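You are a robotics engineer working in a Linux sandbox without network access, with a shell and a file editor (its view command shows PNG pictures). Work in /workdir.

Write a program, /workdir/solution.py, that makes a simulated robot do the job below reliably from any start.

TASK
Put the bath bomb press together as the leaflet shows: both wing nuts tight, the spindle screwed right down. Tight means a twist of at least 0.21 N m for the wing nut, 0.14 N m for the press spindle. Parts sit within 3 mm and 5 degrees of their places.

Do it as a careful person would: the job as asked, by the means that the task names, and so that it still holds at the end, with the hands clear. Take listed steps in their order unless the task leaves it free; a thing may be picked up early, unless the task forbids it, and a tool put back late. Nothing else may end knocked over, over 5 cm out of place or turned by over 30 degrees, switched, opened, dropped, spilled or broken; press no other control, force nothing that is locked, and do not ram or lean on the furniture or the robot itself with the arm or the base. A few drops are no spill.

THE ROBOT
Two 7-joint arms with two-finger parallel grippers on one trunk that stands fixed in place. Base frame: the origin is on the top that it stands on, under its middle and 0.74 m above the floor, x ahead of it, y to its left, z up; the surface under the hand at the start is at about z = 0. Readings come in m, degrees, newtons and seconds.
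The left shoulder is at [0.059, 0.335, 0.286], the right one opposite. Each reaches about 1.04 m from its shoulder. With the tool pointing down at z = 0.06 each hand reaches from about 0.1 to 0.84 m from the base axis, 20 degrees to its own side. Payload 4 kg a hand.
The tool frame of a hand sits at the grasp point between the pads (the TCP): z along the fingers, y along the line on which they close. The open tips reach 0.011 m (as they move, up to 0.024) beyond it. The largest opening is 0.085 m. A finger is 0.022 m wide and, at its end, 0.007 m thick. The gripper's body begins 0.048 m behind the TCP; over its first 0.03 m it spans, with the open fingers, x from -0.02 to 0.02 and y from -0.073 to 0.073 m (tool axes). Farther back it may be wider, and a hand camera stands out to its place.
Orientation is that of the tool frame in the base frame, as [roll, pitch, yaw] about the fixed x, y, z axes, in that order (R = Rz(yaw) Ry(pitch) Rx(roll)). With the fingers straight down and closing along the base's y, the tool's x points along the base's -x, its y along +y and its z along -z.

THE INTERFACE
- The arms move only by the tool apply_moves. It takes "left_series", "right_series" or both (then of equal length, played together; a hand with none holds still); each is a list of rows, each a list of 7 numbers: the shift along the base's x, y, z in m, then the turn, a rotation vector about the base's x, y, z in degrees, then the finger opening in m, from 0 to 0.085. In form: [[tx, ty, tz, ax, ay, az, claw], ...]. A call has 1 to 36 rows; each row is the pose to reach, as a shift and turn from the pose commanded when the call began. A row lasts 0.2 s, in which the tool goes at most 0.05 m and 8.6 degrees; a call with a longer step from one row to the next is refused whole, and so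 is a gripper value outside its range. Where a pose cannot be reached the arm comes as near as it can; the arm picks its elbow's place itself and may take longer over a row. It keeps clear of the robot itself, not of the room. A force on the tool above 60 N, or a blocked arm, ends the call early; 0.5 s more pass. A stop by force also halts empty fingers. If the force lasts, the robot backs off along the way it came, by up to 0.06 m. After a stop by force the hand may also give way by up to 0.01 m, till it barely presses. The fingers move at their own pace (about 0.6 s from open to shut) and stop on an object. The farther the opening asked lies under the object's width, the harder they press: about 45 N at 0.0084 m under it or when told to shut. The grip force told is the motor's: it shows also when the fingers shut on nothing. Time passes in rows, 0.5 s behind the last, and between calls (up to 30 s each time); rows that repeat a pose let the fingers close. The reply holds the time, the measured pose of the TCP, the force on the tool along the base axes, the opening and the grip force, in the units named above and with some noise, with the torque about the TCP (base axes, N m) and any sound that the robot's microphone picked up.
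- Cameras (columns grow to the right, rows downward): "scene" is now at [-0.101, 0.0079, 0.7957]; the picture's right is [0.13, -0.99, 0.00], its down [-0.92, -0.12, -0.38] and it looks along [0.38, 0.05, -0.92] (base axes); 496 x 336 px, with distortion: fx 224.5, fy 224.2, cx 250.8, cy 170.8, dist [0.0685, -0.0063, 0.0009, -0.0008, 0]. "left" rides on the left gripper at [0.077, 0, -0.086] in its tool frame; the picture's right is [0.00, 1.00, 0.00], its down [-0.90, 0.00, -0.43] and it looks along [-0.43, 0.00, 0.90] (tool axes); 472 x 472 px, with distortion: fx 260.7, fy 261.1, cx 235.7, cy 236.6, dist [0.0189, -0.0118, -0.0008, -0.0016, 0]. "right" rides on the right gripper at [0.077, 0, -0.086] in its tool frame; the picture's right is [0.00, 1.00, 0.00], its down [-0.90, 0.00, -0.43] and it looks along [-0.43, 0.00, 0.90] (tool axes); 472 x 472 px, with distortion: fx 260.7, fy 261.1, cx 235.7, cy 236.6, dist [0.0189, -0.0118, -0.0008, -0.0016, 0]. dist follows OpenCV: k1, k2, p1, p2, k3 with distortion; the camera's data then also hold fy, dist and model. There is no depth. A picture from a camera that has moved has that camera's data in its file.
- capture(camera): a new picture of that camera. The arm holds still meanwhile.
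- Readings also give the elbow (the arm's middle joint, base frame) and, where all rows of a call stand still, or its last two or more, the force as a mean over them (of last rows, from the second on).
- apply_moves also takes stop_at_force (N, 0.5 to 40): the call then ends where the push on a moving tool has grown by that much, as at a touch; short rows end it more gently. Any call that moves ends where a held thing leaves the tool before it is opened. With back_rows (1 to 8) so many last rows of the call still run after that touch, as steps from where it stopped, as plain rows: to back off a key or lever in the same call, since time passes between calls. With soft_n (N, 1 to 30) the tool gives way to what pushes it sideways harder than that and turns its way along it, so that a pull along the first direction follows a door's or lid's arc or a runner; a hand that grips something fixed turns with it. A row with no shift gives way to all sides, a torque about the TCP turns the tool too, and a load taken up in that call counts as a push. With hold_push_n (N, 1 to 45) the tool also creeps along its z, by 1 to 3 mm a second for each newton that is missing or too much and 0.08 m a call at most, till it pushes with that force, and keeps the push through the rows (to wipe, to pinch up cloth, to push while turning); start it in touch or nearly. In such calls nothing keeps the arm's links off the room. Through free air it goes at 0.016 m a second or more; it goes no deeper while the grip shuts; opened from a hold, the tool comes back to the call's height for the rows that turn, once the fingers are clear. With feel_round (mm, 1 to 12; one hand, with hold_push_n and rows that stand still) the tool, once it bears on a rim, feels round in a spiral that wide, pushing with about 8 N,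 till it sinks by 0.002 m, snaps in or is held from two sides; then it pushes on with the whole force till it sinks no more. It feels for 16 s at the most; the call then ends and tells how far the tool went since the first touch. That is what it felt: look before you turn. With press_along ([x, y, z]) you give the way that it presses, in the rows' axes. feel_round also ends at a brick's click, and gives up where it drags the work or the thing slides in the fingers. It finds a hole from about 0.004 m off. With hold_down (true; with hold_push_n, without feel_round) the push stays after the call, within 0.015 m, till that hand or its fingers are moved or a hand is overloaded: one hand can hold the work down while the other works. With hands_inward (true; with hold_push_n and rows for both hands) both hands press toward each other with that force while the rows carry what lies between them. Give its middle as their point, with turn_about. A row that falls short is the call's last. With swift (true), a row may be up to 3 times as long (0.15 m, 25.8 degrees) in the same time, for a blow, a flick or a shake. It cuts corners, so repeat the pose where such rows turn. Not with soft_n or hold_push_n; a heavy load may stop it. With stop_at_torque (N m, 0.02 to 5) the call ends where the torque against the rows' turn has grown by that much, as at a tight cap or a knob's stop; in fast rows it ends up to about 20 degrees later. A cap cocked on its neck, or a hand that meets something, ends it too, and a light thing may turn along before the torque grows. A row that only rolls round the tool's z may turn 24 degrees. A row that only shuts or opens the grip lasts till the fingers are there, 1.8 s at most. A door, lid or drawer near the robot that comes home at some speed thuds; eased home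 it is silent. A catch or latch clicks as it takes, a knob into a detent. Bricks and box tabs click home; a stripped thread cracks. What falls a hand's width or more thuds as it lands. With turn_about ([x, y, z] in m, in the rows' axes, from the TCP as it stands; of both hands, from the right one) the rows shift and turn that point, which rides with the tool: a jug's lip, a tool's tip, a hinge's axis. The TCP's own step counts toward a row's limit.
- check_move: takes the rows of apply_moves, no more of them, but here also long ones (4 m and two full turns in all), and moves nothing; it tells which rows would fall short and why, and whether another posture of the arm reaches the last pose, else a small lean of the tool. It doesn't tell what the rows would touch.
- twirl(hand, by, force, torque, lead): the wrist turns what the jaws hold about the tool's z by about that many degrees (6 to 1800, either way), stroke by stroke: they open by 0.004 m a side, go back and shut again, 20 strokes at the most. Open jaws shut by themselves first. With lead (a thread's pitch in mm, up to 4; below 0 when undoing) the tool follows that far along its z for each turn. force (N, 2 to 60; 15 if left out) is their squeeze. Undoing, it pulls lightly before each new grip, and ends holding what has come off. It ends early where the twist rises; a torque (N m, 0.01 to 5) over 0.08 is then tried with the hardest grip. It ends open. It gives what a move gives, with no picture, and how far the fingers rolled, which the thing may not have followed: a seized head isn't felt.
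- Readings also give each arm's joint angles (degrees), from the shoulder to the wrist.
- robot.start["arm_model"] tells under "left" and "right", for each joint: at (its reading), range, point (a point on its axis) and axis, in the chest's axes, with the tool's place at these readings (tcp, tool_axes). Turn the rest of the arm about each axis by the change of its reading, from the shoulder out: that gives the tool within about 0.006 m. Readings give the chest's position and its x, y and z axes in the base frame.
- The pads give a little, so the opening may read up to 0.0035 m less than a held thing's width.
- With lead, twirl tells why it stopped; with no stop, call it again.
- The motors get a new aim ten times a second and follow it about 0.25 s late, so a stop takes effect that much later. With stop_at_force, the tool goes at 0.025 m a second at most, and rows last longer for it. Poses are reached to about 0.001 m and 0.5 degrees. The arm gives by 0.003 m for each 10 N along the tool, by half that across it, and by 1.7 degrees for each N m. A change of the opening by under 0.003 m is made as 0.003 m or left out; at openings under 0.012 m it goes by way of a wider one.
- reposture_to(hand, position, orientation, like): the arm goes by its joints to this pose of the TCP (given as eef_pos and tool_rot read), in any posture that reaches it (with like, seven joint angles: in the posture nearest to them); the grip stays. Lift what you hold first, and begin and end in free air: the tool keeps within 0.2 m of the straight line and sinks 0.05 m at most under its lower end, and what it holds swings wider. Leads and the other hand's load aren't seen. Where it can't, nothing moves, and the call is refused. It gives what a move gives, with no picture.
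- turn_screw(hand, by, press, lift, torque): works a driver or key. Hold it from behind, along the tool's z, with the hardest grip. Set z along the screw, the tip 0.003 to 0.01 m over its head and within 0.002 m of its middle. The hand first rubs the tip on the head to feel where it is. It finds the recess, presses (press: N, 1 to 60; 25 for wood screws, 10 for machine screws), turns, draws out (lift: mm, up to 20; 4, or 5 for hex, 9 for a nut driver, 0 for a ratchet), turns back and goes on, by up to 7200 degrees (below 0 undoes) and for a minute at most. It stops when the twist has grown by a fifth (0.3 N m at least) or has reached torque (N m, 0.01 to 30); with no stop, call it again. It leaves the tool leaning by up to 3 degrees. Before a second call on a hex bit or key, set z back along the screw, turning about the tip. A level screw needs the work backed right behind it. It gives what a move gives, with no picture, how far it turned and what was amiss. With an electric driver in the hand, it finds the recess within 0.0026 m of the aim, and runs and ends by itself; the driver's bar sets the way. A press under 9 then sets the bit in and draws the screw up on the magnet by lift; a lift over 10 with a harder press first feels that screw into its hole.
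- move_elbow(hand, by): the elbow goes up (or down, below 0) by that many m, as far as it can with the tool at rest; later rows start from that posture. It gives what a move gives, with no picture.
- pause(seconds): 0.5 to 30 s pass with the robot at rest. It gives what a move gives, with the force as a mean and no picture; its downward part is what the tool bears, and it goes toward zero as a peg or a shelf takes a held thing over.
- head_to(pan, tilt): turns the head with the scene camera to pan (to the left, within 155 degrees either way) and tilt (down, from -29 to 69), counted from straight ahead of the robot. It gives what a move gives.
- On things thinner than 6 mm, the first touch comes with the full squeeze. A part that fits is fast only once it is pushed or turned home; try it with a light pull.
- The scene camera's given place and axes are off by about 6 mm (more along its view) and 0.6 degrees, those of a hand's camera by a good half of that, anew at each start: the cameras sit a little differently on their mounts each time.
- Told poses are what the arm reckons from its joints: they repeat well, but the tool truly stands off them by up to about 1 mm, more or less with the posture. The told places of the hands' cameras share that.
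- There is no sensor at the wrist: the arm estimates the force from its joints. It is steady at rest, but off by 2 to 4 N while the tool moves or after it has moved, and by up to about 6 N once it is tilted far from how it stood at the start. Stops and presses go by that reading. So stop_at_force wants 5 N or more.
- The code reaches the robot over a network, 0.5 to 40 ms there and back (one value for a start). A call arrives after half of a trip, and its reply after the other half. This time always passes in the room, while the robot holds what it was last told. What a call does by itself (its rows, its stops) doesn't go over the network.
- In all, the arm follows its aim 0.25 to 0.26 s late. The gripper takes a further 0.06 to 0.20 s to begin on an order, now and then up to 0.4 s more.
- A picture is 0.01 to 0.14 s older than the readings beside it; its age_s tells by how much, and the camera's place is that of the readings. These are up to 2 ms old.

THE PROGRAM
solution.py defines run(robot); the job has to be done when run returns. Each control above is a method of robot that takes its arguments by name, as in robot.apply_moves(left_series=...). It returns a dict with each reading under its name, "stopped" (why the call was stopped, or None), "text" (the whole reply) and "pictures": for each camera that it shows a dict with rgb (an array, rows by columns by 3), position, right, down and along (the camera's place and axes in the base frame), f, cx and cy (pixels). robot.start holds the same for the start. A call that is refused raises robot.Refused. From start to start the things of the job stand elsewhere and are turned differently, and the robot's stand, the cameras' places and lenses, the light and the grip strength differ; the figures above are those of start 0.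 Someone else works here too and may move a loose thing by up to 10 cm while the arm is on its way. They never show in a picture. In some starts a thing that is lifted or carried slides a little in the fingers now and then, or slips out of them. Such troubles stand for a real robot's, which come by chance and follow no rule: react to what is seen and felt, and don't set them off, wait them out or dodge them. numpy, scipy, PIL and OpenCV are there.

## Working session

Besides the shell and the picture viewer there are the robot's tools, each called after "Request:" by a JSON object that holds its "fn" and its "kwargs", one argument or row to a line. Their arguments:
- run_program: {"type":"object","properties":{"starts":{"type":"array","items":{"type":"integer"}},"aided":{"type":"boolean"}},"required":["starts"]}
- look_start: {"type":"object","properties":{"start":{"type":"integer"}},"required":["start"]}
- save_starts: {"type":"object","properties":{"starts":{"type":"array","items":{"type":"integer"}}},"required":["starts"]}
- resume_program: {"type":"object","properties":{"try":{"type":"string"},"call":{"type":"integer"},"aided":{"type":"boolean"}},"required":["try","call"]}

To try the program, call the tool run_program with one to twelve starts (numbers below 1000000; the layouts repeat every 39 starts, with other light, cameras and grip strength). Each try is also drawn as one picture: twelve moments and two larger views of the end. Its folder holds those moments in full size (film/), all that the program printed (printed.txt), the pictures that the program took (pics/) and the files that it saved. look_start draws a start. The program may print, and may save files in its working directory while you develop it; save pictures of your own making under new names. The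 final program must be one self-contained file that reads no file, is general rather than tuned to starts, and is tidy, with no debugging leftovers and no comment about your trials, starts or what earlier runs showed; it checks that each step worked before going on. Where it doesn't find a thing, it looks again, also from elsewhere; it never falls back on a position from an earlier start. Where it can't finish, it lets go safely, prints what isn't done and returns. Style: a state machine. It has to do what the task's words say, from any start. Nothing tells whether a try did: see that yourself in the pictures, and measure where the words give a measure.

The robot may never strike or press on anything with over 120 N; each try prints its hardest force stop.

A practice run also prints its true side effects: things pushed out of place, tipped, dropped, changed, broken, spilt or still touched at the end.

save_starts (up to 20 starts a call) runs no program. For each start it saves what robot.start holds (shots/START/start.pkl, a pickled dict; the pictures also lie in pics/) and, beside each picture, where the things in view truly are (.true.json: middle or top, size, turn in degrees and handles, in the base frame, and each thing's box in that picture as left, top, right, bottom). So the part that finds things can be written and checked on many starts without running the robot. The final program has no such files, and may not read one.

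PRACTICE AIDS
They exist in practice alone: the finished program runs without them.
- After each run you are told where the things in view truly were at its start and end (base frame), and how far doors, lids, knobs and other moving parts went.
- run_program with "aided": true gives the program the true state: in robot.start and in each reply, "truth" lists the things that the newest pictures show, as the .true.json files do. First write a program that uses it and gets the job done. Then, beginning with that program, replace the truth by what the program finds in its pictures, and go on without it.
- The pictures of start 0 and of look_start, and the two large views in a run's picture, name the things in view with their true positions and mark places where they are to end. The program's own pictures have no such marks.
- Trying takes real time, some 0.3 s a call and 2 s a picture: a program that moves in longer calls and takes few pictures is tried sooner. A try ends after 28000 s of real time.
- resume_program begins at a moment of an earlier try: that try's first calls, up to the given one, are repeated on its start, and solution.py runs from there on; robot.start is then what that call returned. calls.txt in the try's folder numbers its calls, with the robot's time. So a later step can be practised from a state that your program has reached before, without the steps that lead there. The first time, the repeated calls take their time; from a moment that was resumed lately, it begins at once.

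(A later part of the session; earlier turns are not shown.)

```bash
cd /workdir; cat src/70_plans.py
```

```text
# ---------------------------------------------------------------- planning grasps

LEAST_GAP = 3.5
MOST_LEAN = 62.0
STANDOFF = 75.0
MEETING = (390, 0, 330)  # where one hand passes a nut to the other
WING_OPENING, DRAG_OPENING = 16.0, 28.0
KEEP_OFF = [cylinder(70, 0, 360, 59, y) for y in (335, -335)]  # the robot lets no hand this near a shoulder
STROKE = 180  # how far a screw is turned from one grip to the next


class Site(typing.NamedTuple):
    """Where a part may be set down: poses in the frame of a thing, each with a cost."""
    anchor: Thing
    places: list
    costs: np.ndarray = 0.0
    depth: float = 0.0  # how far the part slides down into its place
    lean: float = MOST_LEAN  # how far the hand may lean there
    screwed: bool = False  # whether the hand has to turn the part there
    in_press: bool = False

    def least_costs(self, held):
        leans = np.degrees(np.arccos(np.clip(-np.array(self.places)[:, 2, :3] @ held[2, :3], -1, 1)))
        return self.costs + lean_cost(leans) + 100 * (leans > self.lean)


class Grasps(typing.NamedTuple):
    """Tool poses that take a part in the same way."""
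    cost: float
    width: float
    spare: float  # how far the tool may be raised
    pose: np.ndarray  # the part's
    tools: list


class Plan(typing.NamedTuple):
    cost: float
    arm: Arm
    grasps: Grasps
    tool: np.ndarray
    opening: float
    site: Site

    @property
    def held(self):
        return inverse(self.tool) @ self.grasps.pose


def backed(tool, distance):
    return tool @ pose(-Z * distance)


def lean_of(tool):
    return 180 - tilt_of(tool)


def lean_cost(lean):
    return lean / 6 + (lean / 30) ** 2


def set_on(shape, spot, lie):
    """The pose in which a shape, turned as lie, rests on a level spot with its middle over it."""
    return spot @ shifted(lie, -np.r_[carry(lie, shape.middle)[:2], carry(lie, shape.skin)[:, 2].min()])


def spins(p, step):
    return [p @ spun(Z * spin) for spin in np.arange(0, 360, step)]


def crowding(arm, tools, opening, solids):
    """A cost for how tight it is for the hand and the joints at the poses, the last the deepest."""
    solids, gap = solids + KEEP_OFF, 18.0
    slack = arm.slack(tools, solids)
    if slack < 0:
        return math.inf
    for tool in (shifted(tools[-1], 10 * Z), *tools[:-1]):
        gap = hand_gap(tool, opening, solids, gap)
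        if gap < LEAST_GAP:
            return math.inf
    if hand_gap(tools[-1], opening, solids, LEAST_GAP) < LEAST_GAP - 0.1:
        return math.inf
    return ((18 - gap) / 6) ** 2 + (max(0.0, 25 - slack) / 14) ** 2


def berths(arm, held, width, site, solids, indifference=0.0):
    """The cost and index of each place of a site at which the hand has room, the cheapest first."""
    places = [site.anchor.pose @ place for place in site.places]
    tools, now = [place @ inverse(held) for place in places], arm.pose
    queue = [(cost + (3 - np.trace(tool[:3, :3] @ now[:3, :3].T)) / 7, index, False)
             for index, (cost, tool) in enumerate(zip(site.least_costs(held), tools))]
    heapq.heapify(queue)
    while queue:
        cost, index, checked = heapq.heappop(queue)
        if checked:
            yield cost + indifference, index
            continue
        tool = tools[index]
        above = shifted(tool, Z * (site.depth + 45))
        way = [above, shifted(tool, Z * (site.depth / 2 + 10)), backed(tool, 35), tool]
        if site.screwed:
            way = [*(about(places[index][:3, 3], -Z * by) @ tool for by in range(STROKE + 10, 0, -30)), above, tool]
        cost += crowding(arm, way, width + 10, solids) if lean_of(tool) < site.lean + 25 else math.inf
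        if cost < math.inf:
            heapq.heappush(queue, (cost - indifference, index, True))


def pick_poses(part, p, grip, pitch):
    """Tool poses that take a part at pose p from above or from a slant, with level fingers if it lies."""
    lying = 45 < tilt_of(p) < 135
    for yaw in (0, 180) if lying and not part.kind.period else grip.yaws:
        tool = p @ grip.tool(yaw, pitch)
        if abs(tool[2, 1]) < 0.45:
            if lying:
                level = swing_onto(tool[:3, 1], unit(tool[:3, 1] * [1, 1, 0]))
                lower = abs(tool[2, 1]) * grip.width / 2
                tool = shifted(about(carry(p, Z * grip.height), turn_of(level)) @ tool, -Z * lower)
            if lean_of(tool) < MOST_LEAN:
                yield tool


def pinches(tips, across, width):
    """The two upright tool poses whose fingertips close on a point along a direction."""
    yaw = math.degrees(math.atan2(across[1], across[0]))
    return [backed(pose(tips, pointing_down(yaw + side)), tip_reach(width)) for side in (90, -90)]


def is_lying_nut(name, p):
    return name == "wing nut" and tilt_of(p) > 45


def true_grasps(part):
    """Grasps that leave a part's fitting faces free."""
    poses = [part.pose]
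    if part.kind.flips and tilt_of(part.pose) > 60:
        poses.append(part.pose @ about(part.shape.middle, X * 180))
    for p, (rank, grip), pitch in itertools.product(poses, enumerate(part.kind.grips), np.arange(-172.5, 181, 7.5)):
        tools = list(pick_poses(part, p, grip, pitch))
        if tools:
            yield Grasps(2 * rank + lean_cost(min(map(lean_of, tools))), grip.width, grip.spare, p, tools)


def hub_grasps(part):
    """Grasps on the two faces of a lying nut's hub, over its wings; best so that one wing is left free."""
    level = part.pose @ spun(Z * 180 * (part.pose[2, 1] < 0))
    for offset, pitch in itertools.product((7, -7, 3.5, -3.5, 0), (0, 9, -9, 18, -18)):
        tips = level @ pose(Z * HUB / 2, turn(Z * pitch)) @ pose((offset, 2, 0), turn(X * 90))
        tool = backed(tips, tip_reach(HUB))
        if lean_of(tool) < MOST_LEAN:
            yield Grasps(12 * (abs(offset) < 7) + abs(pitch) / 4, HUB, 1.5, part.pose, [tool, tool @ spun(Z * 180)])


def meeting(giver):
    """The pose of the hand that takes a nut over from the given one."""
    return pose(MEETING, turn(X * 20 * giver.outward) @ pointing_down(0))


def wing_hold(giver, held):
    """A tool pose, in the frame of a nut held by its hub, on the faces of the free wing; or None."""
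    hand = [solid.at(inverse(held)) for solid in finger_solids(HUB) + BODY_SOLIDS]
    tips = pose((7, 0, 14.5), turn(Y * 35)) @ pose(X * 11, pointing_down(0))
    for side, spin in itertools.product((0, 180), repeat=2):
        hold = spun(Z * side) @ backed(tips, tip_reach(WING_THICKNESS)) @ spun(Z * spin)
        offer = meeting(giver) @ inverse(held @ hold)
        if offer[1, 2] * giver.outward < 0 and hand_gap(hold, WING_OPENING, hand) > 2.5:
            return hold
    return None


def rough_grasps(part):
    """Grasps from above across any two facing sides of a part, good for moving it as it lies."""
    for yaw, offset in itertools.product(range(0, 180, 15), range(-30, 31, 5)):
        frame = pose(part.middle, pointing_down(yaw)) @ pose(X * offset)
        points = carry(inverse(frame) @ part.pose, part.shape.skin)
        points = points[np.abs(points[:, 0]) < 11.5]
        if len(points) < len(part.shape.skin) / 12:
            continue
        low, high = points[:, 1].min(), points[:, 1].max()
        a, b = points[points[:, 1] < low + 1.2], points[points[:, 1] > high - 1.2]
        askew = np.maximum(np.maximum(a.min(0) - b.max(0), b.min(0) - a.max(0)), 0)[::2].max() / (high - low)
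        on_edge = min(a[:, 0].max(), b[:, 0].max(), -a[:, 0].min(), -b[:, 0].min()) < -8
        if 8 < high - low < 66 and askew < 0.3 and not on_edge:
            tips = max(a[:, 2].min(), b[:, 2].min()) + 10
            for lean in (0, 12, -12):
                tool = backed(frame @ pose((0, (low + high) / 2, tips), turn(Y * lean)), tip_reach(high - low))
                yield Grasps(abs(offset) / 6 + 15 * askew + lean_cost(abs(lean)), high - low, 8, part.pose,
                             [tool, tool @ spun(Z * 180)])


def best_pick(arm, shape, grasps, solids):
    """Of tool poses round a part, the one with the most room: its cost, itself and the opening."""
    best, own = (math.inf, None, None), shape.at(grasps.pose)
    for tool in sorted(grasps.tools, key=lambda tool: apart(tool, arm.pose)[1]):
        least, raised = apart(tool, arm.pose)[1] / 400, 0.0
        if least >= best[0] or arm.slack([tool]) < 0:
            continue
        while raised <= grasps.spare:
            lack = LEAST_GAP - min(hand_gap(shifted(tool, Z * raised), grasps.width, solids, LEAST_GAP),
                                   hand_gap(shifted(tool, Z * raised), grasps.width + 5.5, own, LEAST_GAP + 1) - 0.6)
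            if lack < 0.05:
                break
            raised += max(lack, 0.2)
        else:
            continue
        tool = shifted(tool, Z * raised)
        way = [shifted(tool, 60 * Z), backed(tool, STANDOFF), backed(tool, 40), tool]
        for extra, room in ((0.0, 16), (1.5, 9), (4.0, 5.5)):
            cost = least + extra + 6 * raised / grasps.spare
            if cost < best[0]:
                cost += crowding(arm, way, grasps.width + room, solids)
                best = min(best, (cost, tool, grasps.width + room), key=lambda b: b[0])
    return best


def plan_grasp(arms, part, choices, site, solids):
    """The cheapest of the grasps that also lets the part be set down at the site; or None."""
    options = []
    for grasps in choices:
        at_site = min(site.least_costs(inverse(tool) @ grasps.pose).min() for tool in grasps.tools[:3])
        for arm in arms if at_site < 100 else ():
            far = max(0.0, np.linalg.norm((grasps.pose[:3, 3] - arm.chain.shoulder)[:2]) - 400) / 80
            options.append((grasps.cost + far, at_site, arm, grasps))
    best = Plan(math.inf, *[None] * 5)
    for least, at_site, arm, grasps in sorted(options, key=lambda option: option[0] + option[1]):
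        if least + at_site + 2 >= best.cost:
            break
        cost, tool, opening = best_pick(arm, part.shape, grasps, solids)
        if least + cost + at_site + 1 < best.cost:
            cost += next(berths(arm, inverse(tool) @ grasps.pose, grasps.width, site, solids, 2.0), [math.inf])[0]
            best = min(best, Plan(least + cost, arm, grasps, tool, opening, site), key=lambda plan: plan.cost)
    return best if best.cost < 100 else None


def plan_push(arms, part, solids):
    """An arm and two poses between which its shut fingers shove a part to where it has more room; or None."""
    skin, options = carry(part.pose, part.shape.skin), []
    upright = [solid for solid in solids if solid.bounds[5] > skin[:, 2].min() + 2.5]
    for yaw, length in itertools.product(range(0, 360, 20), (25, 45)):
        way = turn(Z * yaw) @ X
        gaps = [clearance(skin + way * length * share, upright) for share in (0, 0.3, 0.6, 1)]
        if min(gaps[1:]) >= min(gaps[0], 2) and gaps[-1] > 8:
            room = clearance((part.middle + way * length)[None], TRUNK, 130)
            options.append((length / 5 - gaps[-1] - room / 2, yaw, length, way))
    for _, yaw, length, way in sorted(options, key=lambda option: option[0]):
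        ahead, aside = (skin - part.middle) @ way, (skin - part.middle) @ cross(Z, way)
        for height in np.arange(skin[:, 2].min() + 2, skin[:, 2].max() - 3):
            touched = (np.abs(aside) < 9) & (skin[:, 2] > height + 2)
            if not touched.any():
                break
            tips = part.middle * [1, 1, 0] + Z * height + way * (ahead[touched].min() - 7.5)
            for arm, spin, lean in itertools.product(arms, (90, -90), (0, 15, -15)):
                tool = backed(pose(tips, pointing_down(yaw + spin) @ turn(Y * lean)), tip_reach(0) + abs(lean) / 5)
                start, end = shifted(tool, -way * 5), shifted(tool, way * length)
                way_in = [shifted(start, 70 * Z), start]
                if (min(hand_gap(p, 0, solids) for p in (start, tool, end)) >= LEAST_GAP + 1
                        and crowding(arm, way_in, 0, solids + part.solids) < math.inf and arm.slack([start, end]) >= 0):
                    return arm, start, end
    return None


def plan_drag(arms, scene, thing, points, room, holds):
    """An arm and two poses between which it draws a thing by one of the holds, so that points
    of it get room from the robot; or None."""
    foot, solids = thing.solids[0].skin(10), scene.solids(thing)
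    fixed = [*TRUNK, *(solid for other in scene.fixtures if other is not thing for solid in other.solids)]
    shifts = [shift for length in (15, 25, 33, 40) for shift in circle(length, 0, 24)
              if clearance(foot + shift, fixed) > 2]
    shifts.sort(key=lambda shift: np.linalg.norm(shift) / 20 - clearance(points + shift, TRUNK, room))
    for shift in shifts[:8]:
        options = [(crowding(arm, [backed(start, 100), start], DRAG_OPENING, solids + thing.solids)
                    + crowding(arm, [shifted(start, shift)], DRAG_OPENING, [TABLE, *fixed]), arm, start)
                   for arm in arms for start in holds]
        cost, arm, start = min(options, key=lambda option: option[0])
        if cost < math.inf:
            return arm, start, shifted(start, shift)
    return None


def plan_base_drag(arms, scene):
    """Draws the base by its pin, if it stands too near the robot for a hand to turn over its posts."""
    base, solids, nut = scene.base.pose, scene.solids(scene.base), KINDS["wing nut"]
    held = inverse(nut.grips[0].tool(0, 0))
    if all(any(next(berths(arm, held, 34, press_site(scene, nut, x), solids), None) for arm in arms) for x in POSTS):
        return None
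    holds = [tool for across in circle(1, 0, 24)[:12] for tool in pinches(carry(base, Z * 23), across, 8)]
    return plan_drag(arms, scene, scene.base, carry(base, [(x, 0, BAR_TOP) for x in POSTS]), 125, holds)


def plan_board_drag(arms, scene, part):
    """Draws the bar board by a rail, if a part on it lies too near the robot for a hand."""
    board, middle = scene.bar_board, part.middle[None]
    if board.pose is None or clearance(middle, board.solids[1:3], 60) > 50 or clearance(middle, TRUNK, 120) > 100:
        return None
    holds = [tool for x in RAILS for y in range(-75, 22, 5)
             for tool in pinches(carry(board.pose, (x, y, BOARD_TOP + 3)), board.pose[:3, 0], 10)]
    return plan_drag(arms, scene, board, middle, 103, holds)


def in_sight(arm, tool, point, solids):
    eye = carry(tool, arm.mount[:3, 3])
    return clearance(np.linspace(eye, point + 30 * unit(eye - point), 20), solids, 8) > 5


def lookouts(arm, part, solids):
    """Poses from which the hand's camera sees a part, each from another side; a spring's turns show best aslant."""
    point, options, sights = part.middle, [], []

    def sight(tool):
        return unit(carry(tool, arm.mount[:3, 3]) - point)

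    def serves(tool):
        return (all(sight(tool) @ other < 0.87 for other in sights) and arm.slack([tool], solids) > 3
                and hand_gap(tool, FULL_OPENING, solids) > 20 and in_sight(arm, tool, point, solids))

    for yaw, lean, distance in itertools.product(range(0, 360, 30), (0, 20, -20, 40, -40), (85, 125, 180)):
        tool = backed(pose(point, pointing_down(yaw) @ turn(Y * lean)), distance)
        end_on = part.shape is SPRING and abs(sight(tool) @ part.pose[:3, 2]) > 0.8
        options.append((distance / 30 + abs(lean) / 15 + 4 * end_on, tool))
    while True:
        options.sort(key=lambda option: option[0] + arm.effort(arm.pose, option[1]) / 90)
        tool = next((tool for _, tool in options if serves(tool)), None)
        if tool is None:
            return
        sights.append(sight(tool))
        yield tool


def vantage(arm, tool, point, opening, solids, load=None):
    """A pose from which the camera sees a point from another side than it does from the given one."""
    for lift, swing in itertools.product((0, 40, 90, 150), (65, -65, 40, -40, 100, -100)):
        p = shifted(about(point, Z * swing) @ tool, Z * lift)
        if (arm.slack([p, tool], solids) >= 0 and hand_gap(p, opening, solids) >= 18
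                and in_sight(arm, p, point, solids) and (load is None or clearance(carry(p, load), solids) > 10)):
            return p
    return shifted(tool, 70 * Z)


def free_spots(scene, part, near, arm):
    """Places on the table or a board, with room round them and in easy reach."""
    boards = [board.solids[0] for board in (scene.bar_board, scene.die_board) if board.pose is not None]
    across = [thing.middle[1] for thing in (scene.bar_board, scene.base, scene.die_board) if thing.pose is not None]
    xs, ys = np.arange(160, 540, 20), np.arange(min(across) - 170, max(across) + 140, 20)
    grid, need = np.stack(np.meshgrid(xs, ys, [0.0]), -1).reshape(-1, 3), part.shape.radius + 14
    for board in boards:
        grid[(np.abs(board.local(grid)) < board.half - need)[:, :2].all(1), 2] = BOARD_TOP
    solids = [*scene.standing(part), scene.wall]
    room = np.min([np.where(solid.bounds[5] > grid[:, 2] + 4, solid.distance(grid + 4 * Z), 70) for solid in solids], 0)
    reach = np.linalg.norm((grid - arm.chain.shoulder)[:, :2], axis=1)
    merit = np.minimum(room, 70) - np.linalg.norm(grid - near, axis=1) / 8 - np.maximum(320 - reach, 0)
    merit[(room < need) | (reach < 285) | (reach > 600)] = -math.inf
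    spots = []
    while len(spots) < 3 and merit.max() > -math.inf:
        spots.append(grid[merit.argmax()])
        merit[np.linalg.norm(grid - spots[-1], axis=1) < 80] = -math.inf
    return spots


# ---------------------------------------------------------------- where parts are set down

def press_site(scene, kind, x):
    """A part's place in the press; for a screw, where its thread starts."""
    height = kind.thread.start if kind.thread else kind.seat + kind.drop
    site = Site(scene.base, spins(pose((x, 0, height)), kind.period or 20), depth=kind.entry - height, in_press=True)
    if kind.thread:
        return site._replace(places=spins(pose((x, 0, height)), 15), lean=4, screwed=True)
    return site


def thread_site(part):
    """For a part that is on its thread already: where the strokes may begin, its present turn lying within them."""
    return Site(part, [spun(Z * spin) for spin in range(0, STROKE - 15, 15)], lean=8, screwed=True, in_press=True)


def block_site(scene):
    """The spindle's block, in which a lying spindle is stood up, to be taken anew from above."""
    return Site(scene.bar_board, spins(pose((*BLOCK, BLOCK_TOP - 32)), 20), depth=32)


def table_site(scene, part, p, spots, righting=False):
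    """Where a part at pose p is laid clear: as it lies, or righted. A nut is laid flat; what is upside down,
    on its side."""
    lies = [] if righting else [(pose(axes=p[:3, :3]), 8 if tilt_of(p) < 35 else 30)]
    if is_lying_nut(part.name, p):
        lies = [(lie, 0) for lie in spins(spun(X * 87), 180)]
    elif tilt_of(p) > 120:
        lies += [(lie, 0) for lie in spins(spun(X * 90), 30)]
    elif part.name != "spindle":
        lies.append((pose(), 0))
    ways = [(set_on(part.shape, turned, lie), cost + np.linalg.norm(spot - p[:3, 3]) / 60)
            for spot in spots for turned in spins(pose(spot), 30) for lie, cost in lies]
    return Site(scene.table, [place for place, _ in ways], np.array([cost for _, cost in ways])) if ways else None
```

```bash
cd /workdir; cat src/50_arm.py src/60_scene.py
```

```text
# ---------------------------------------------------------------- moving an arm

JOINT_SLACK = 3.0


class Setback(Exception):
    """A step did not go as it should; the state machine looks again and retries."""


def rows_of(poses, start, opening):
    """Rows for the poses; their turns go on past a half turn without a jump."""
    rows, last = [], np.zeros(3)
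    for p in poses:
        vector = turn_of(p[:3, :3] @ start[:3, :3].T)
        last = min(vector, vector - 360 * unit(vector), key=lambda v: np.linalg.norm(v - last))
        rows.append([*((p[:3, 3] - start[:3, 3]) / 1000).tolist(), *last.tolist(), opening / 1000])
    return rows


def paced(corners, step):
    """The way through the corners as rows no longer than step."""
    fine = [p for pair in itertools.pairwise(corners) for p in line(*pair, step / 4, 2.0)]
    kept = [corners[0]]
    for here, after in itertools.pairwise(fine):
        distance, swing = apart(after, kept[-1])
        if distance > step or swing > 8.0:
            kept.append(here)
    return [*kept[1:], corners[-1]]


class Arm:
    def __init__(self, rig, side):
        self.rig, self.side = rig, side
        start = rig.robot.start
        chest = pose(1000 * np.array(start["chest position"]), np.array(start["chest axes"]).T)
        self.chain = Chain(start["arm_model"][side], chest)
        self.outward = 1.0 if side == "left" else -1.0
        self.home = pose((300, self.outward * 540, 330), pointing_down(self.outward * 50))
        self.opening = FULL_OPENING
        self.mount = self.white = None

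    def reading(self, name):
        return np.array(self.rig.readings[f"{self.side}_{name}"], float)

    @property
    def pose(self):
        axes = Rotation.from_euler("xyz", self.reading("tool_rot"), degrees=True).as_matrix()
        return pose(1000 * self.reading("eef_pos"), axes)

    @property
    def width(self):
        return 1000 * float(self.reading("gripper_width"))

    @property
    def solids(self):
        tool, elbow = self.pose, 1000 * self.reading("elbow")
        wrist = tool[:3, 3] - self.chain.hand * tool[:3, 2]
        hand = [solid.at(tool) for solid in finger_solids(self.width) + BODY_SOLIDS]
        return [*hand, rod(wrist, elbow, 55), rod(elbow, self.chain.shoulder, 55)]

    def snap(self):
        return self.rig.robot.capture(camera=self.side)["pictures"][self.side], self.pose, self.width

    def calibrate(self, snaps):
        """Learns the camera's place and colour cast from pictures taken with the fingers open."""
        pictures = [picture for picture, _, _ in snaps]
        self.mount, seen = true_mount(pictures, inverse(snaps[0][1]) @ told_camera(pictures[0]))
        self.white = np.median([white_of(picture) for picture in pictures], 0)
        return seen > 0.5

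    def view(self, snap=None):
        picture, tool, width = snap or self.snap()
        blinds = [solid.at(tool) for solid in finger_solids(width) + BODY_SOLIDS[:2]]
        return View(picture, tool @ self.mount, self.white, blinds)

    def play(self, poses, **options):
        """Goes through the poses, one a row; tells why it stopped, if it did."""
        aim = self.pose
        while poses:
            rows = rows_of(poses[:36], aim, self.opening)
            stopped = self.rig.call("apply_moves", **{self.side + "_series": rows}, **options)
            if stopped:
                return stopped
            aim, poses = poses[:36][-1], poses[36:]
        return None

    def move(self, goal, step=20.0, **options):
        return self.play(line(self.pose, goal, step), **options)

    def feel(self, goal, step, force, near=3.0):
        """Goes toward the goal until something stands firmly in the way; tells how far it is short."""
        for _ in range(4):
            start = self.pose
            stopped = self.play(line(start, goal, step), stop_at_force=force)
            if not stopped or apart(self.pose, goal)[0] < near or apart(self.pose, start)[0] < 2:
                break
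        return apart(self.pose, goal)[0]

    def settle(self, goal, weights=(1, 1, 0.3)):
        """Takes up the error that a move leaves; the joints move in small jerks, so it may take a few goes."""
        for _ in range(4):
            error = (self.pose - goal)[:3, 3]
            if np.linalg.norm(error * weights) < 0.4 and apart(self.pose, goal)[1] < 0.5:
                return
            self.play(line(self.pose, goal, 8.0))

    def set_opening(self, opening):
        self.opening = float(np.clip(opening, 0, FULL_OPENING))
        self.play([self.pose])

    def let_go(self, opening):
        """Opens the fingers; gives the force and the twist about the vertical that they bore."""
        force, torque = self.reading("force"), self.reading("ft_torque")
        self.set_opening(opening)
        return force - self.reading("force"), float((torque - self.reading("ft_torque"))[2])

    def can_play(self, poses):
        every = math.ceil(len(poses) / 36)
        rows = rows_of(poses[::-1][::every][::-1], self.pose, self.opening)
        try:
            reply = self.rig.robot.check_move(**{self.side + "_series": rows})
        except self.rig.robot.Refused:
            return False
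        return "short" not in reply["text"]

    def slack(self, tools, solids=()):
        """The degrees that the joints have to spare on the way through the poses; below 0 if none."""
        least, last = 90.0, None
        for tool in tools:
            solved = self.chain.solve(tool)
            if solved is None or (last is not None and np.abs(solved[0] - last).max() > 120):
                return -1.0
            last, elbow, wrist = solved
            least = min(least, self.chain.slack(last) - JOINT_SLACK)
            if least < 0 or clearance(np.linspace(elbow, wrist, 8), solids, 70) < 60:
                return -1.0
        return least

    def effort(self, a, b):
        """The most that a joint has to turn between two poses."""
        solved = [self.chain.solve(p) for p in (a, b)]
        return np.abs(solved[0][0] - solved[1][0]).max() if all(solved) else 360.0

    def swings(self, goal):
        """The turns about the vertical that take the hand to the goal within its last joint's range."""
        start = self.pose
        bearings = [math.degrees(math.atan2(*(p[:3, 3] - self.chain.hand * p[:3, 2] - self.chain.shoulder)[1::-1]))
                    for p in (start, goal)]
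        joint_now, last_joint = (-self.chain.signs[6] * joints[6]
                                 for joints in (self.reading("joint angles"), self.chain.solve(goal)[0]))
        likely = wrap(bearings[1] - bearings[0]) + last_joint - joint_now
        swing = likely + wrap(lean_and_yaw(goal)[1] - lean_and_yaw(start)[1] - likely)
        return [swing] if abs(last_joint) < 135 else [swing, swing - math.copysign(360, last_joint)]

    def lifted(self, tool, height):
        """The pose raised to a height, or as near to it as the arm reaches with ease."""
        for lift in np.arange(height - tool[2, 3], 0, -15):
            solved = self.chain.solve(shifted(tool, Z * lift))
            if solved and solved[0][3] > 18:
                return shifted(tool, Z * lift)
        return tool

    def rounded(self, places, shares):
        """A straight way, bent outward where it cuts near the shoulder: there the upper arm would twist."""
        out = (places - self.chain.shoulder) * [1, 1, 0]
        reach = np.linalg.norm(out, axis=1)
        least = np.minimum(reach[0] + shares * (reach[-1] - reach[0]), 380)
        return places + unit(out) * np.maximum(least - reach, 0)[:, None]

    def routes(self, goal, swing, solids, load):
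        """Clear ways to the goal, lowest first: up, across and down."""
        opening = max(self.opening, self.width)

        def gap(tool):
            hand = hand_gap(tool, opening, solids)
            return hand if load is None else min(hand, clearance(carry(tool, load), solids, 25) + 8)

        start = self.pose
        (lean, yaw), (last_lean, _) = lean_and_yaw(start), lean_and_yaw(goal)
        count = max((abs(swing) + np.linalg.norm(last_lean - lean)) / 20, apart(start, goal)[0] / 70)
        shares = np.linspace(0, 1, 2 + int(count))
        axes = [pointing_down(yaw + share * swing) for share in shares]
        margin = min(18.0, gap(start) - 1.5, gap(goal) - 1.5)
        heights = np.arange(min(start[2, 3], goal[2, 3]), 460, 30)
        for style, height in itertools.product(("round", "direct", "upright", "by the middle"), heights):
            a, b = self.lifted(start, height), self.lifted(goal, height)
            places = a[:3, 3] + np.outer(shares, (b - a)[:3, 3])
            if style == "round":
                places = self.rounded(places, shares)
            if style == "by the middle":
                places[:] = (340, np.clip(a[1, 3] + b[1, 3], -400, 400) / 3, height)
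            leans = (lean + np.outer(shares, last_lean - lean)) * (style in ("round", "direct"))
            across = [pose(place, turn(slant) @ r) for place, slant, r in zip(places, leans, axes)]
            corners = [start, a, *across, b, goal]
            way = paced(corners, 14.0)
            ends = [min(apart(p, start)[0], apart(p, goal)[0]) for p in way]
            if self.keeps_posture(way) and all(gap(p) >= min(18.0, max(margin, end / 6)) for p, end in zip(way, ends)):
                yield corners

    def keeps_posture(self, way):
        """Whether the poses are in reach, and the wrist nowhere so straight that it might flip over."""
        solved = list(map(self.chain.solve, way))
        if not all(solved):
            return False
        bends = [joints[5] for joints, _, _ in solved]
        return min(bends) > min(25, bends[0] - 4, bends[-1] - 4)

    def travel(self, goal, solids, then=(), load=None):
        """Goes round the solids to the goal, in a posture that also serves the poses after it."""
        if self.chain.solve(goal) is None:
            raise Setback(f"the {self.side} arm cannot reach its goal")
        if self.reading("joint angles")[5] < 0:
            self.unwind()
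        choices = (itertools.islice(self.routes(goal, swing, solids, load), 0, 9, 2) for swing in self.swings(goal))
        for corners in itertools.chain.from_iterable(choices):
            way = paced(corners, 40.0 if load is None else 28.0)
            if self.can_play([*way, *then]):
                self.play(way)
                break
        else:
            self.detour(goal, then)
        sag = self.chain.solve(goal)[1][2] - 1000 * self.reading("elbow")[2]
        if sag > 15:
            self.rig.call("move_elbow", hand=self.side, by=sag / 1000)
        if load is None and abs(self.reading("joint angles")[2]) > 110:
            self.detour(goal, then)
        distance, swing = apart(self.pose, goal)
        if distance > 5 or swing > 3:
            raise Setback(f"the {self.side} arm did not arrive")

    def rise(self):
        """Goes straight up, clear of all that is on the table; tells whether it got there."""
        self.move(self.lifted(self.pose, 360))
        return self.pose[2, 3] > 330

    def reposture(self, joints):
        """Goes by the joints, if the robot finds a way."""
        tool = self.chain.tool(joints)
        angles = Rotation.from_matrix(tool[:3, :3]).as_euler("xyz", degrees=True)
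        with contextlib.suppress(Setback):
            self.rig.call("reposture_to", hand=self.side, position=(tool[:3, 3] / 1000).tolist(),
                          orientation=angles.tolist(), like=list(map(float, joints)))

    def unwind(self):
        """Turns a wrist that has flipped over the right way round again, stretched out high over the table."""
        if self.rise():
            now = self.reading("joint angles")
            for lower in ((125, np.clip(now[4], -165, 165), -12, now[6]), (125, 0, 12, 0), (108, 0, 52, 0)):
                self.reposture((45, -15, 0, *lower))

    def detour(self, goal, then):
        """Changes the posture high above the work, then comes down to the goal."""
        above = shifted(goal, Z * max(0, 360 - goal[2, 3]))
        solved = self.chain.solve(above)
        if solved and self.rise():
            self.reposture(solved[0])
            way = line(self.pose, goal, 28.0)
            if apart(self.pose, above)[0] < 30 and self.can_play([*way, *then]):
                self.play(way)


class Rig:
    """The robot, with its newest readings."""

    def __init__(self, robot):
        self.robot, self.readings = robot, robot.start
        self.arms = (Arm(self, "left"), Arm(self, "right"))

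    def other(self, arm):
        return self.arms[arm is self.arms[0]]

    def call(self, name, **arguments):
        try:
            self.readings = getattr(self.robot, name)(**arguments)
        except self.robot.Refused as refusal:
            raise Setback(f"{name} was refused: {refusal}") from refusal
        return self.readings["stopped"]
# ---------------------------------------------------------------- what stands where

TABLE = box((-1000, 2000), (-1500, 1500), (-100, 0))
TRUNK = [cylinder(48, 0, 110), cylinder(35, 110, 900), cylinder(52, 0, 340, 59, 335), cylinder(52, 0, 340, 59, -335)]
WORKSPACE = ((60, -600), (680, 700))

# How far a fit may stray from its start: three shifts, three turns.
FLAT = (6, 6, 0.05, 0.05, 0.05, 4)
LOOSE = (5, 5, 4, 8, 8, 10)

# How many pixels a fit looks round, pass by pass, in far and in close views.
FAR = (4, 3, 2, 1.5)
CLOSE = (8, 5, 3.5, 2.5, 1.5, 1.5)


class Thing:
    def __init__(self, name, shape, p=None):
        self.name, self.shape, self.pose = name, shape, p

    @property
    def solids(self):
        return [] if self.pose is None else self.shape.at(self.pose)

    @property
    def middle(self):
        return carry(self.pose, self.shape.middle)


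class Part(Thing):
    def __init__(self, name):
        super().__init__(name, KINDS[name].shape)
        self.kind, self.in_press = KINDS[name], False

    def squared(self, p):
        """Of the poses that look like p, the most upright; a round part's y comes to lie level."""
        if self.kind.flips and p[2, 2] < 0:
            p = p @ about(self.shape.middle, X * 180)
        if self.kind.period == 0 and tilt_of(p) > 0.1:
            p = p @ spun(Z * math.degrees(math.atan2(p[2, 1], p[2, 0])))
        return p

    def come_to_rest(self, p):
        """The part's pose once it is let go at p: from a slant it rocks upright."""
        p = self.squared(p)
        if tilt_of(p) > 35:
            return p
        return pose((*p[:2, 3], carry(p, self.shape.skin)[:, 2].min()), swing_onto(p[:3, 2], Z) @ p[:3, :3])


def best_of(judged):
    return max(judged, key=lambda j: j[0], default=(0.0, None))


class Scene:
    def __init__(self):
        self.table = Thing("table", None, pose())
        self.base, self.leaflet = Thing("base", BASE), Thing("leaflet", LEAFLET)
        self.bar_board, self.die_board = Thing("bar board", BAR_BOARD), Thing("die board", DIE_BOARD)
        self.fixtures = [self.base, self.leaflet, self.bar_board, self.die_board]
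        self.parts = [Part(name) for name, _ in STEPS]

    def part(self, name):
        return next(part for part in self.parts if part.name == name)

    @property
    def wall(self):
        """The leaflet stands at the back of the table; the arms keep out of the room behind it."""
        return box((540 if self.leaflet.pose is None else self.leaflet.middle[0] + 45, 2000), (-1500, 1500), (0, 1500))

    def standing(self, without=None):
        return [*TRUNK, *(s for thing in self.fixtures + self.parts if thing is not without for s in thing.solids)]

    def solids(self, without=None):
        return [TABLE, self.wall, *self.standing(without)]

    def floors(self):
        """The level boxes on which a loose part may rest."""
        bar = self.part("cross bar")
        return [TABLE, *self.base.solids[:1], *self.bar_board.solids[:3], *self.die_board.solids[:1],
                *bar.solids[:bar.in_press]]

    def screens(self, thing, point=None, reach=240.0):
        """The solids near a thing that may hide it."""
        return [s for s in self.standing(thing) if s.distance(thing.middle if point is None else point) < reach]

    def put_base(self, p):
        """Sets the base's pose; what sits in the press goes with it."""
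        for part in self.parts:
            if part.in_press:
                part.pose = p @ inverse(self.base.pose) @ part.pose
        self.base.pose = p

    def taken(self, part):
        """The room that the other loose parts fill."""
        return [Solid(s.frame, s.half, s.is_round)
                for other in self.parts if other is not part and not other.in_press for s in other.solids]

    def plausible(self, part, p):
        """From 1 down to 0 for a loose part at a pose where it would float or stand in something else."""
        skin = carry(p, part.shape.skin)
        grounds = [TABLE, *(s for thing in (self.base, self.bar_board, self.die_board) for s in thing.solids[:1])]
        pressed = [Solid(s.frame, s.half, s.is_round) for other in self.parts if other.in_press for s in other.solids]
        room = clearance(carry(p, part.shape.middle)[None], self.taken(part) + pressed)
        value = ramp(clearance(skin, grounds), -9, -4) * (room > 2)
        if self.bar_board.pose is not None and self.die_board.pose is not None:
            value *= 0.3 + 0.7 * ramp(clearance(skin, [TABLE, *self.standing(part)], 8), 6, 2.5)
        return value

    def judge(self, thing, start, views, spread, reaches=FAR, axes=None):
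        """Fits a thing; gives how well the views bear it out, and its pose."""
        others = self.screens(thing, carry(start, thing.shape.middle))
        found = fit(thing.shape, start, views, spread, reaches, others, axes)
        merit = found.support * thing.shape.colour_match(found.pose, views, others)
        if isinstance(thing, Part) and not thing.in_press:
            merit *= self.plausible(thing, found.pose)
        return merit, found.pose

    def best(self, thing, guesses, views, spread, reaches=FAR):
        return best_of(self.judge(thing, guess, views, spread, reaches) for guess in guesses)

    def find_fixture(self, thing, search, poses, taken, least):
        merit, p = self.best(thing, search.guesses(thing.shape, poses, 4, taken), search.views, FLAT)
        return p if merit > least else None

    def find_base(self, search):
        p = self.find_fixture(self.base, search, rests(BASE, [(0, 0)], [0], 180), self.leaflet.solids, 0.2)
        if p is not None:
            turned = self.base.pose is not None and p[:3, 0] @ self.base.pose[:3, 0] < 0
            self.put_base(p @ spun(Z * 180 * turned))
        return p is not None

    def find_part(self, part, search, hunches=(), reaches=FAR, enough=0.22):
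        """The merit and pose of the best match for a part, tried in its usual ways of lying first."""
        kind, taken = part.kind, [*TRUNK, *self.leaflet.solids, *self.taken(part)]
        best = self.best(part, hunches, search.views, LOOSE, reaches)
        upper = [PLATE_TOP, *([kind.seat, kind.thread.start] if kind.thread and self.part("cross bar").in_press else [])]
        for ways, floors in ((kind.usual, kind.floors), (kind.fallen, (0.0, BOARD_TOP)), (kind.usual + kind.fallen, upper)):
            guesses = [guess for way in ways for guess in search.guesses(
                kind.shape, rests(kind.shape, [way], floors, kind.period), 3, taken)]
            best = best_of([best, self.best(part, guesses, search.views, LOOSE, reaches)])
            if best[0] > enough:
                break
        return best

    def find_near(self, part, views):
        """The merit and pose of a part in close views, at or round its last place."""
        at, screens = part.middle[:2], [*TRUNK, *self.base.solids, *self.leaflet.solids]
        best = self.judge(part, part.pose, views, LOOSE, CLOSE)
        for reach, enough in ((12, 0.5), (130, 0.3)):
            if best[0] < enough:
                search = Search(views, at - reach, at + reach, screens)
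                best = best_of([best, self.find_part(part, search, reaches=CLOSE, enough=0.3)])
        if part.shape.radius > 80:
            slid = [best[1] @ pose(X * slide) for slide in range(-36, 37, 8)]
            best = best_of([best, self.best(part, slid, views, LOOSE, CLOSE[1:])])
        if best[0] < 0.55:
            jolts = np.random.default_rng(0).normal(size=(16, 2, 3))
            starts = [shifted(about(carry(best[1], part.shape.middle), spin * 300 / part.shape.radius) @ best[1], 3 * shift)
                      for shift, spin in jolts]
            best = best_of([best, self.best(part, starts, views, LOOSE, CLOSE[1:])])
        found = part.squared(self.rested(part, self.levelled(part, *best, views)))
        if part.shape is SPRING and tilt_of(found) > 60:
            found = SPRING.overlaid(found, views)
        return best[0], found

    def levelled(self, part, merit, p, views):
        """A pose that stands or lies exactly level, if the views bear that out about as well as p."""
        tilt = 90 * round(tilt_of(p) / 90)
        if abs(tilt - tilt_of(p)) > 400 / (np.abs(part.shape.skin[:, :2]).max() + 15):
            return p
        hinge = unit(cross(Z, p[:3, 2] + 1e-6 * X))
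        start = about(carry(p, part.shape.middle), hinge * (tilt - tilt_of(p))) @ p
        spread = (5, 5, 4, 0.05, 8 if tilt == 90 else 0.05, 10)
        level = self.judge(part, start, views, spread, (3, 2, 1.5), np.stack([hinge, cross(Z, hinge), Z], 1))
        return level[1] if level[0] > 0.85 * merit else p

    def rested(self, part, p):
        """Pictures tell a height less well than the floor on which a part rests does."""
        gap = height_over(carry(p, part.shape.skin), self.floors())
        low, high = {"spring": (-13, 13), "spindle": (0, 0)}.get(part.name, (-7, 2.5))
        return shifted(p, -Z * gap) if low < gap < high else p

    @staticmethod
    def adopt(part, merit, p):
        part.pose = part.squared(p) if merit > 0.13 else None

    def find_springs(self, springs, search):
        """Looks on the pegs first, which also tells which way round their board lies."""
        boards = [] if self.die_board.pose is None else [self.die_board.pose @ spun(Z * yaw) for yaw in (0, 180)]
        pegs = [board @ pose((*at, BOARD_TOP)) for board in boards for at in SPRING_PEGS]
        for spring in springs:
            self.adopt(spring, *self.find_part(spring, search, pegs + self.seats(spring)))
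        feet = [spring.pose[:3, 3] for spring in springs if spring.pose is not None]
        self.die_board.pose = min(boards, default=None, key=lambda p: sum(
            clearance(foot[None], DIE_BOARD.at(p)[1:]) for foot in feet) - p[0, 1])

    def seats(self, part):
        """If a part is the next to go into the press, the poses in which it may be there already."""
        kind, (name, x) = part.kind, STEPS[sum(other.in_press for other in self.parts)]
        if name != part.name or self.base.pose is None:
            return []
        ways = itertools.product((kind.seat + 1, kind.thread.start - 1), range(0, kind.period, 20)) if kind.thread else [(kind.seat, 0)]
        return [self.base.pose @ pose((x, 0, z), turn(Z * yaw)) for z, yaw in ways]

    def read(self, views, held=None):
        """Finds everything that is not in the press or the hand, the surest things first."""
        if self.leaflet.pose is None:
            facing = [spun(Z * yaw) for yaw in range(-120, -59, 2)]
            self.leaflet.pose = self.find_fixture(
                self.leaflet, Search(views, (380, -300), (680, 420), TRUNK), facing, [], 0.1)
        search = Search(views, *WORKSPACE, TRUNK + self.leaflet.solids)
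        self.find_base(search)
        loose = [part for part in self.parts if not part.in_press and part is not held]
        boards = (self.bar_board, self.die_board)
        before = [(thing.name, thing.pose) for thing in (*loose, *boards) if thing.pose is not None]
        for thing in (*loose, *boards):
            thing.pose = None
        for name in ("cross bar", "platen", "sleeve", "spindle", "riser ring", "upper die", "lower die", "wing nut"):
            for part in loose:
                if part.name == name:
                    self.adopt(part, *self.find_part(part, search, [p for was, p in before if was == name] + self.seats(part)))
        for board, period in zip(boards, (360, 180)):
            found = self.find_fixture(board, search, rests(board.shape, [(0, 0)], [0], period), self.bar_board.solids, 0.15)
            board.pose = dict(before).get(board.name) if found is None else found
        self.find_springs([part for part in loose if part.name == "spring"], search)
```

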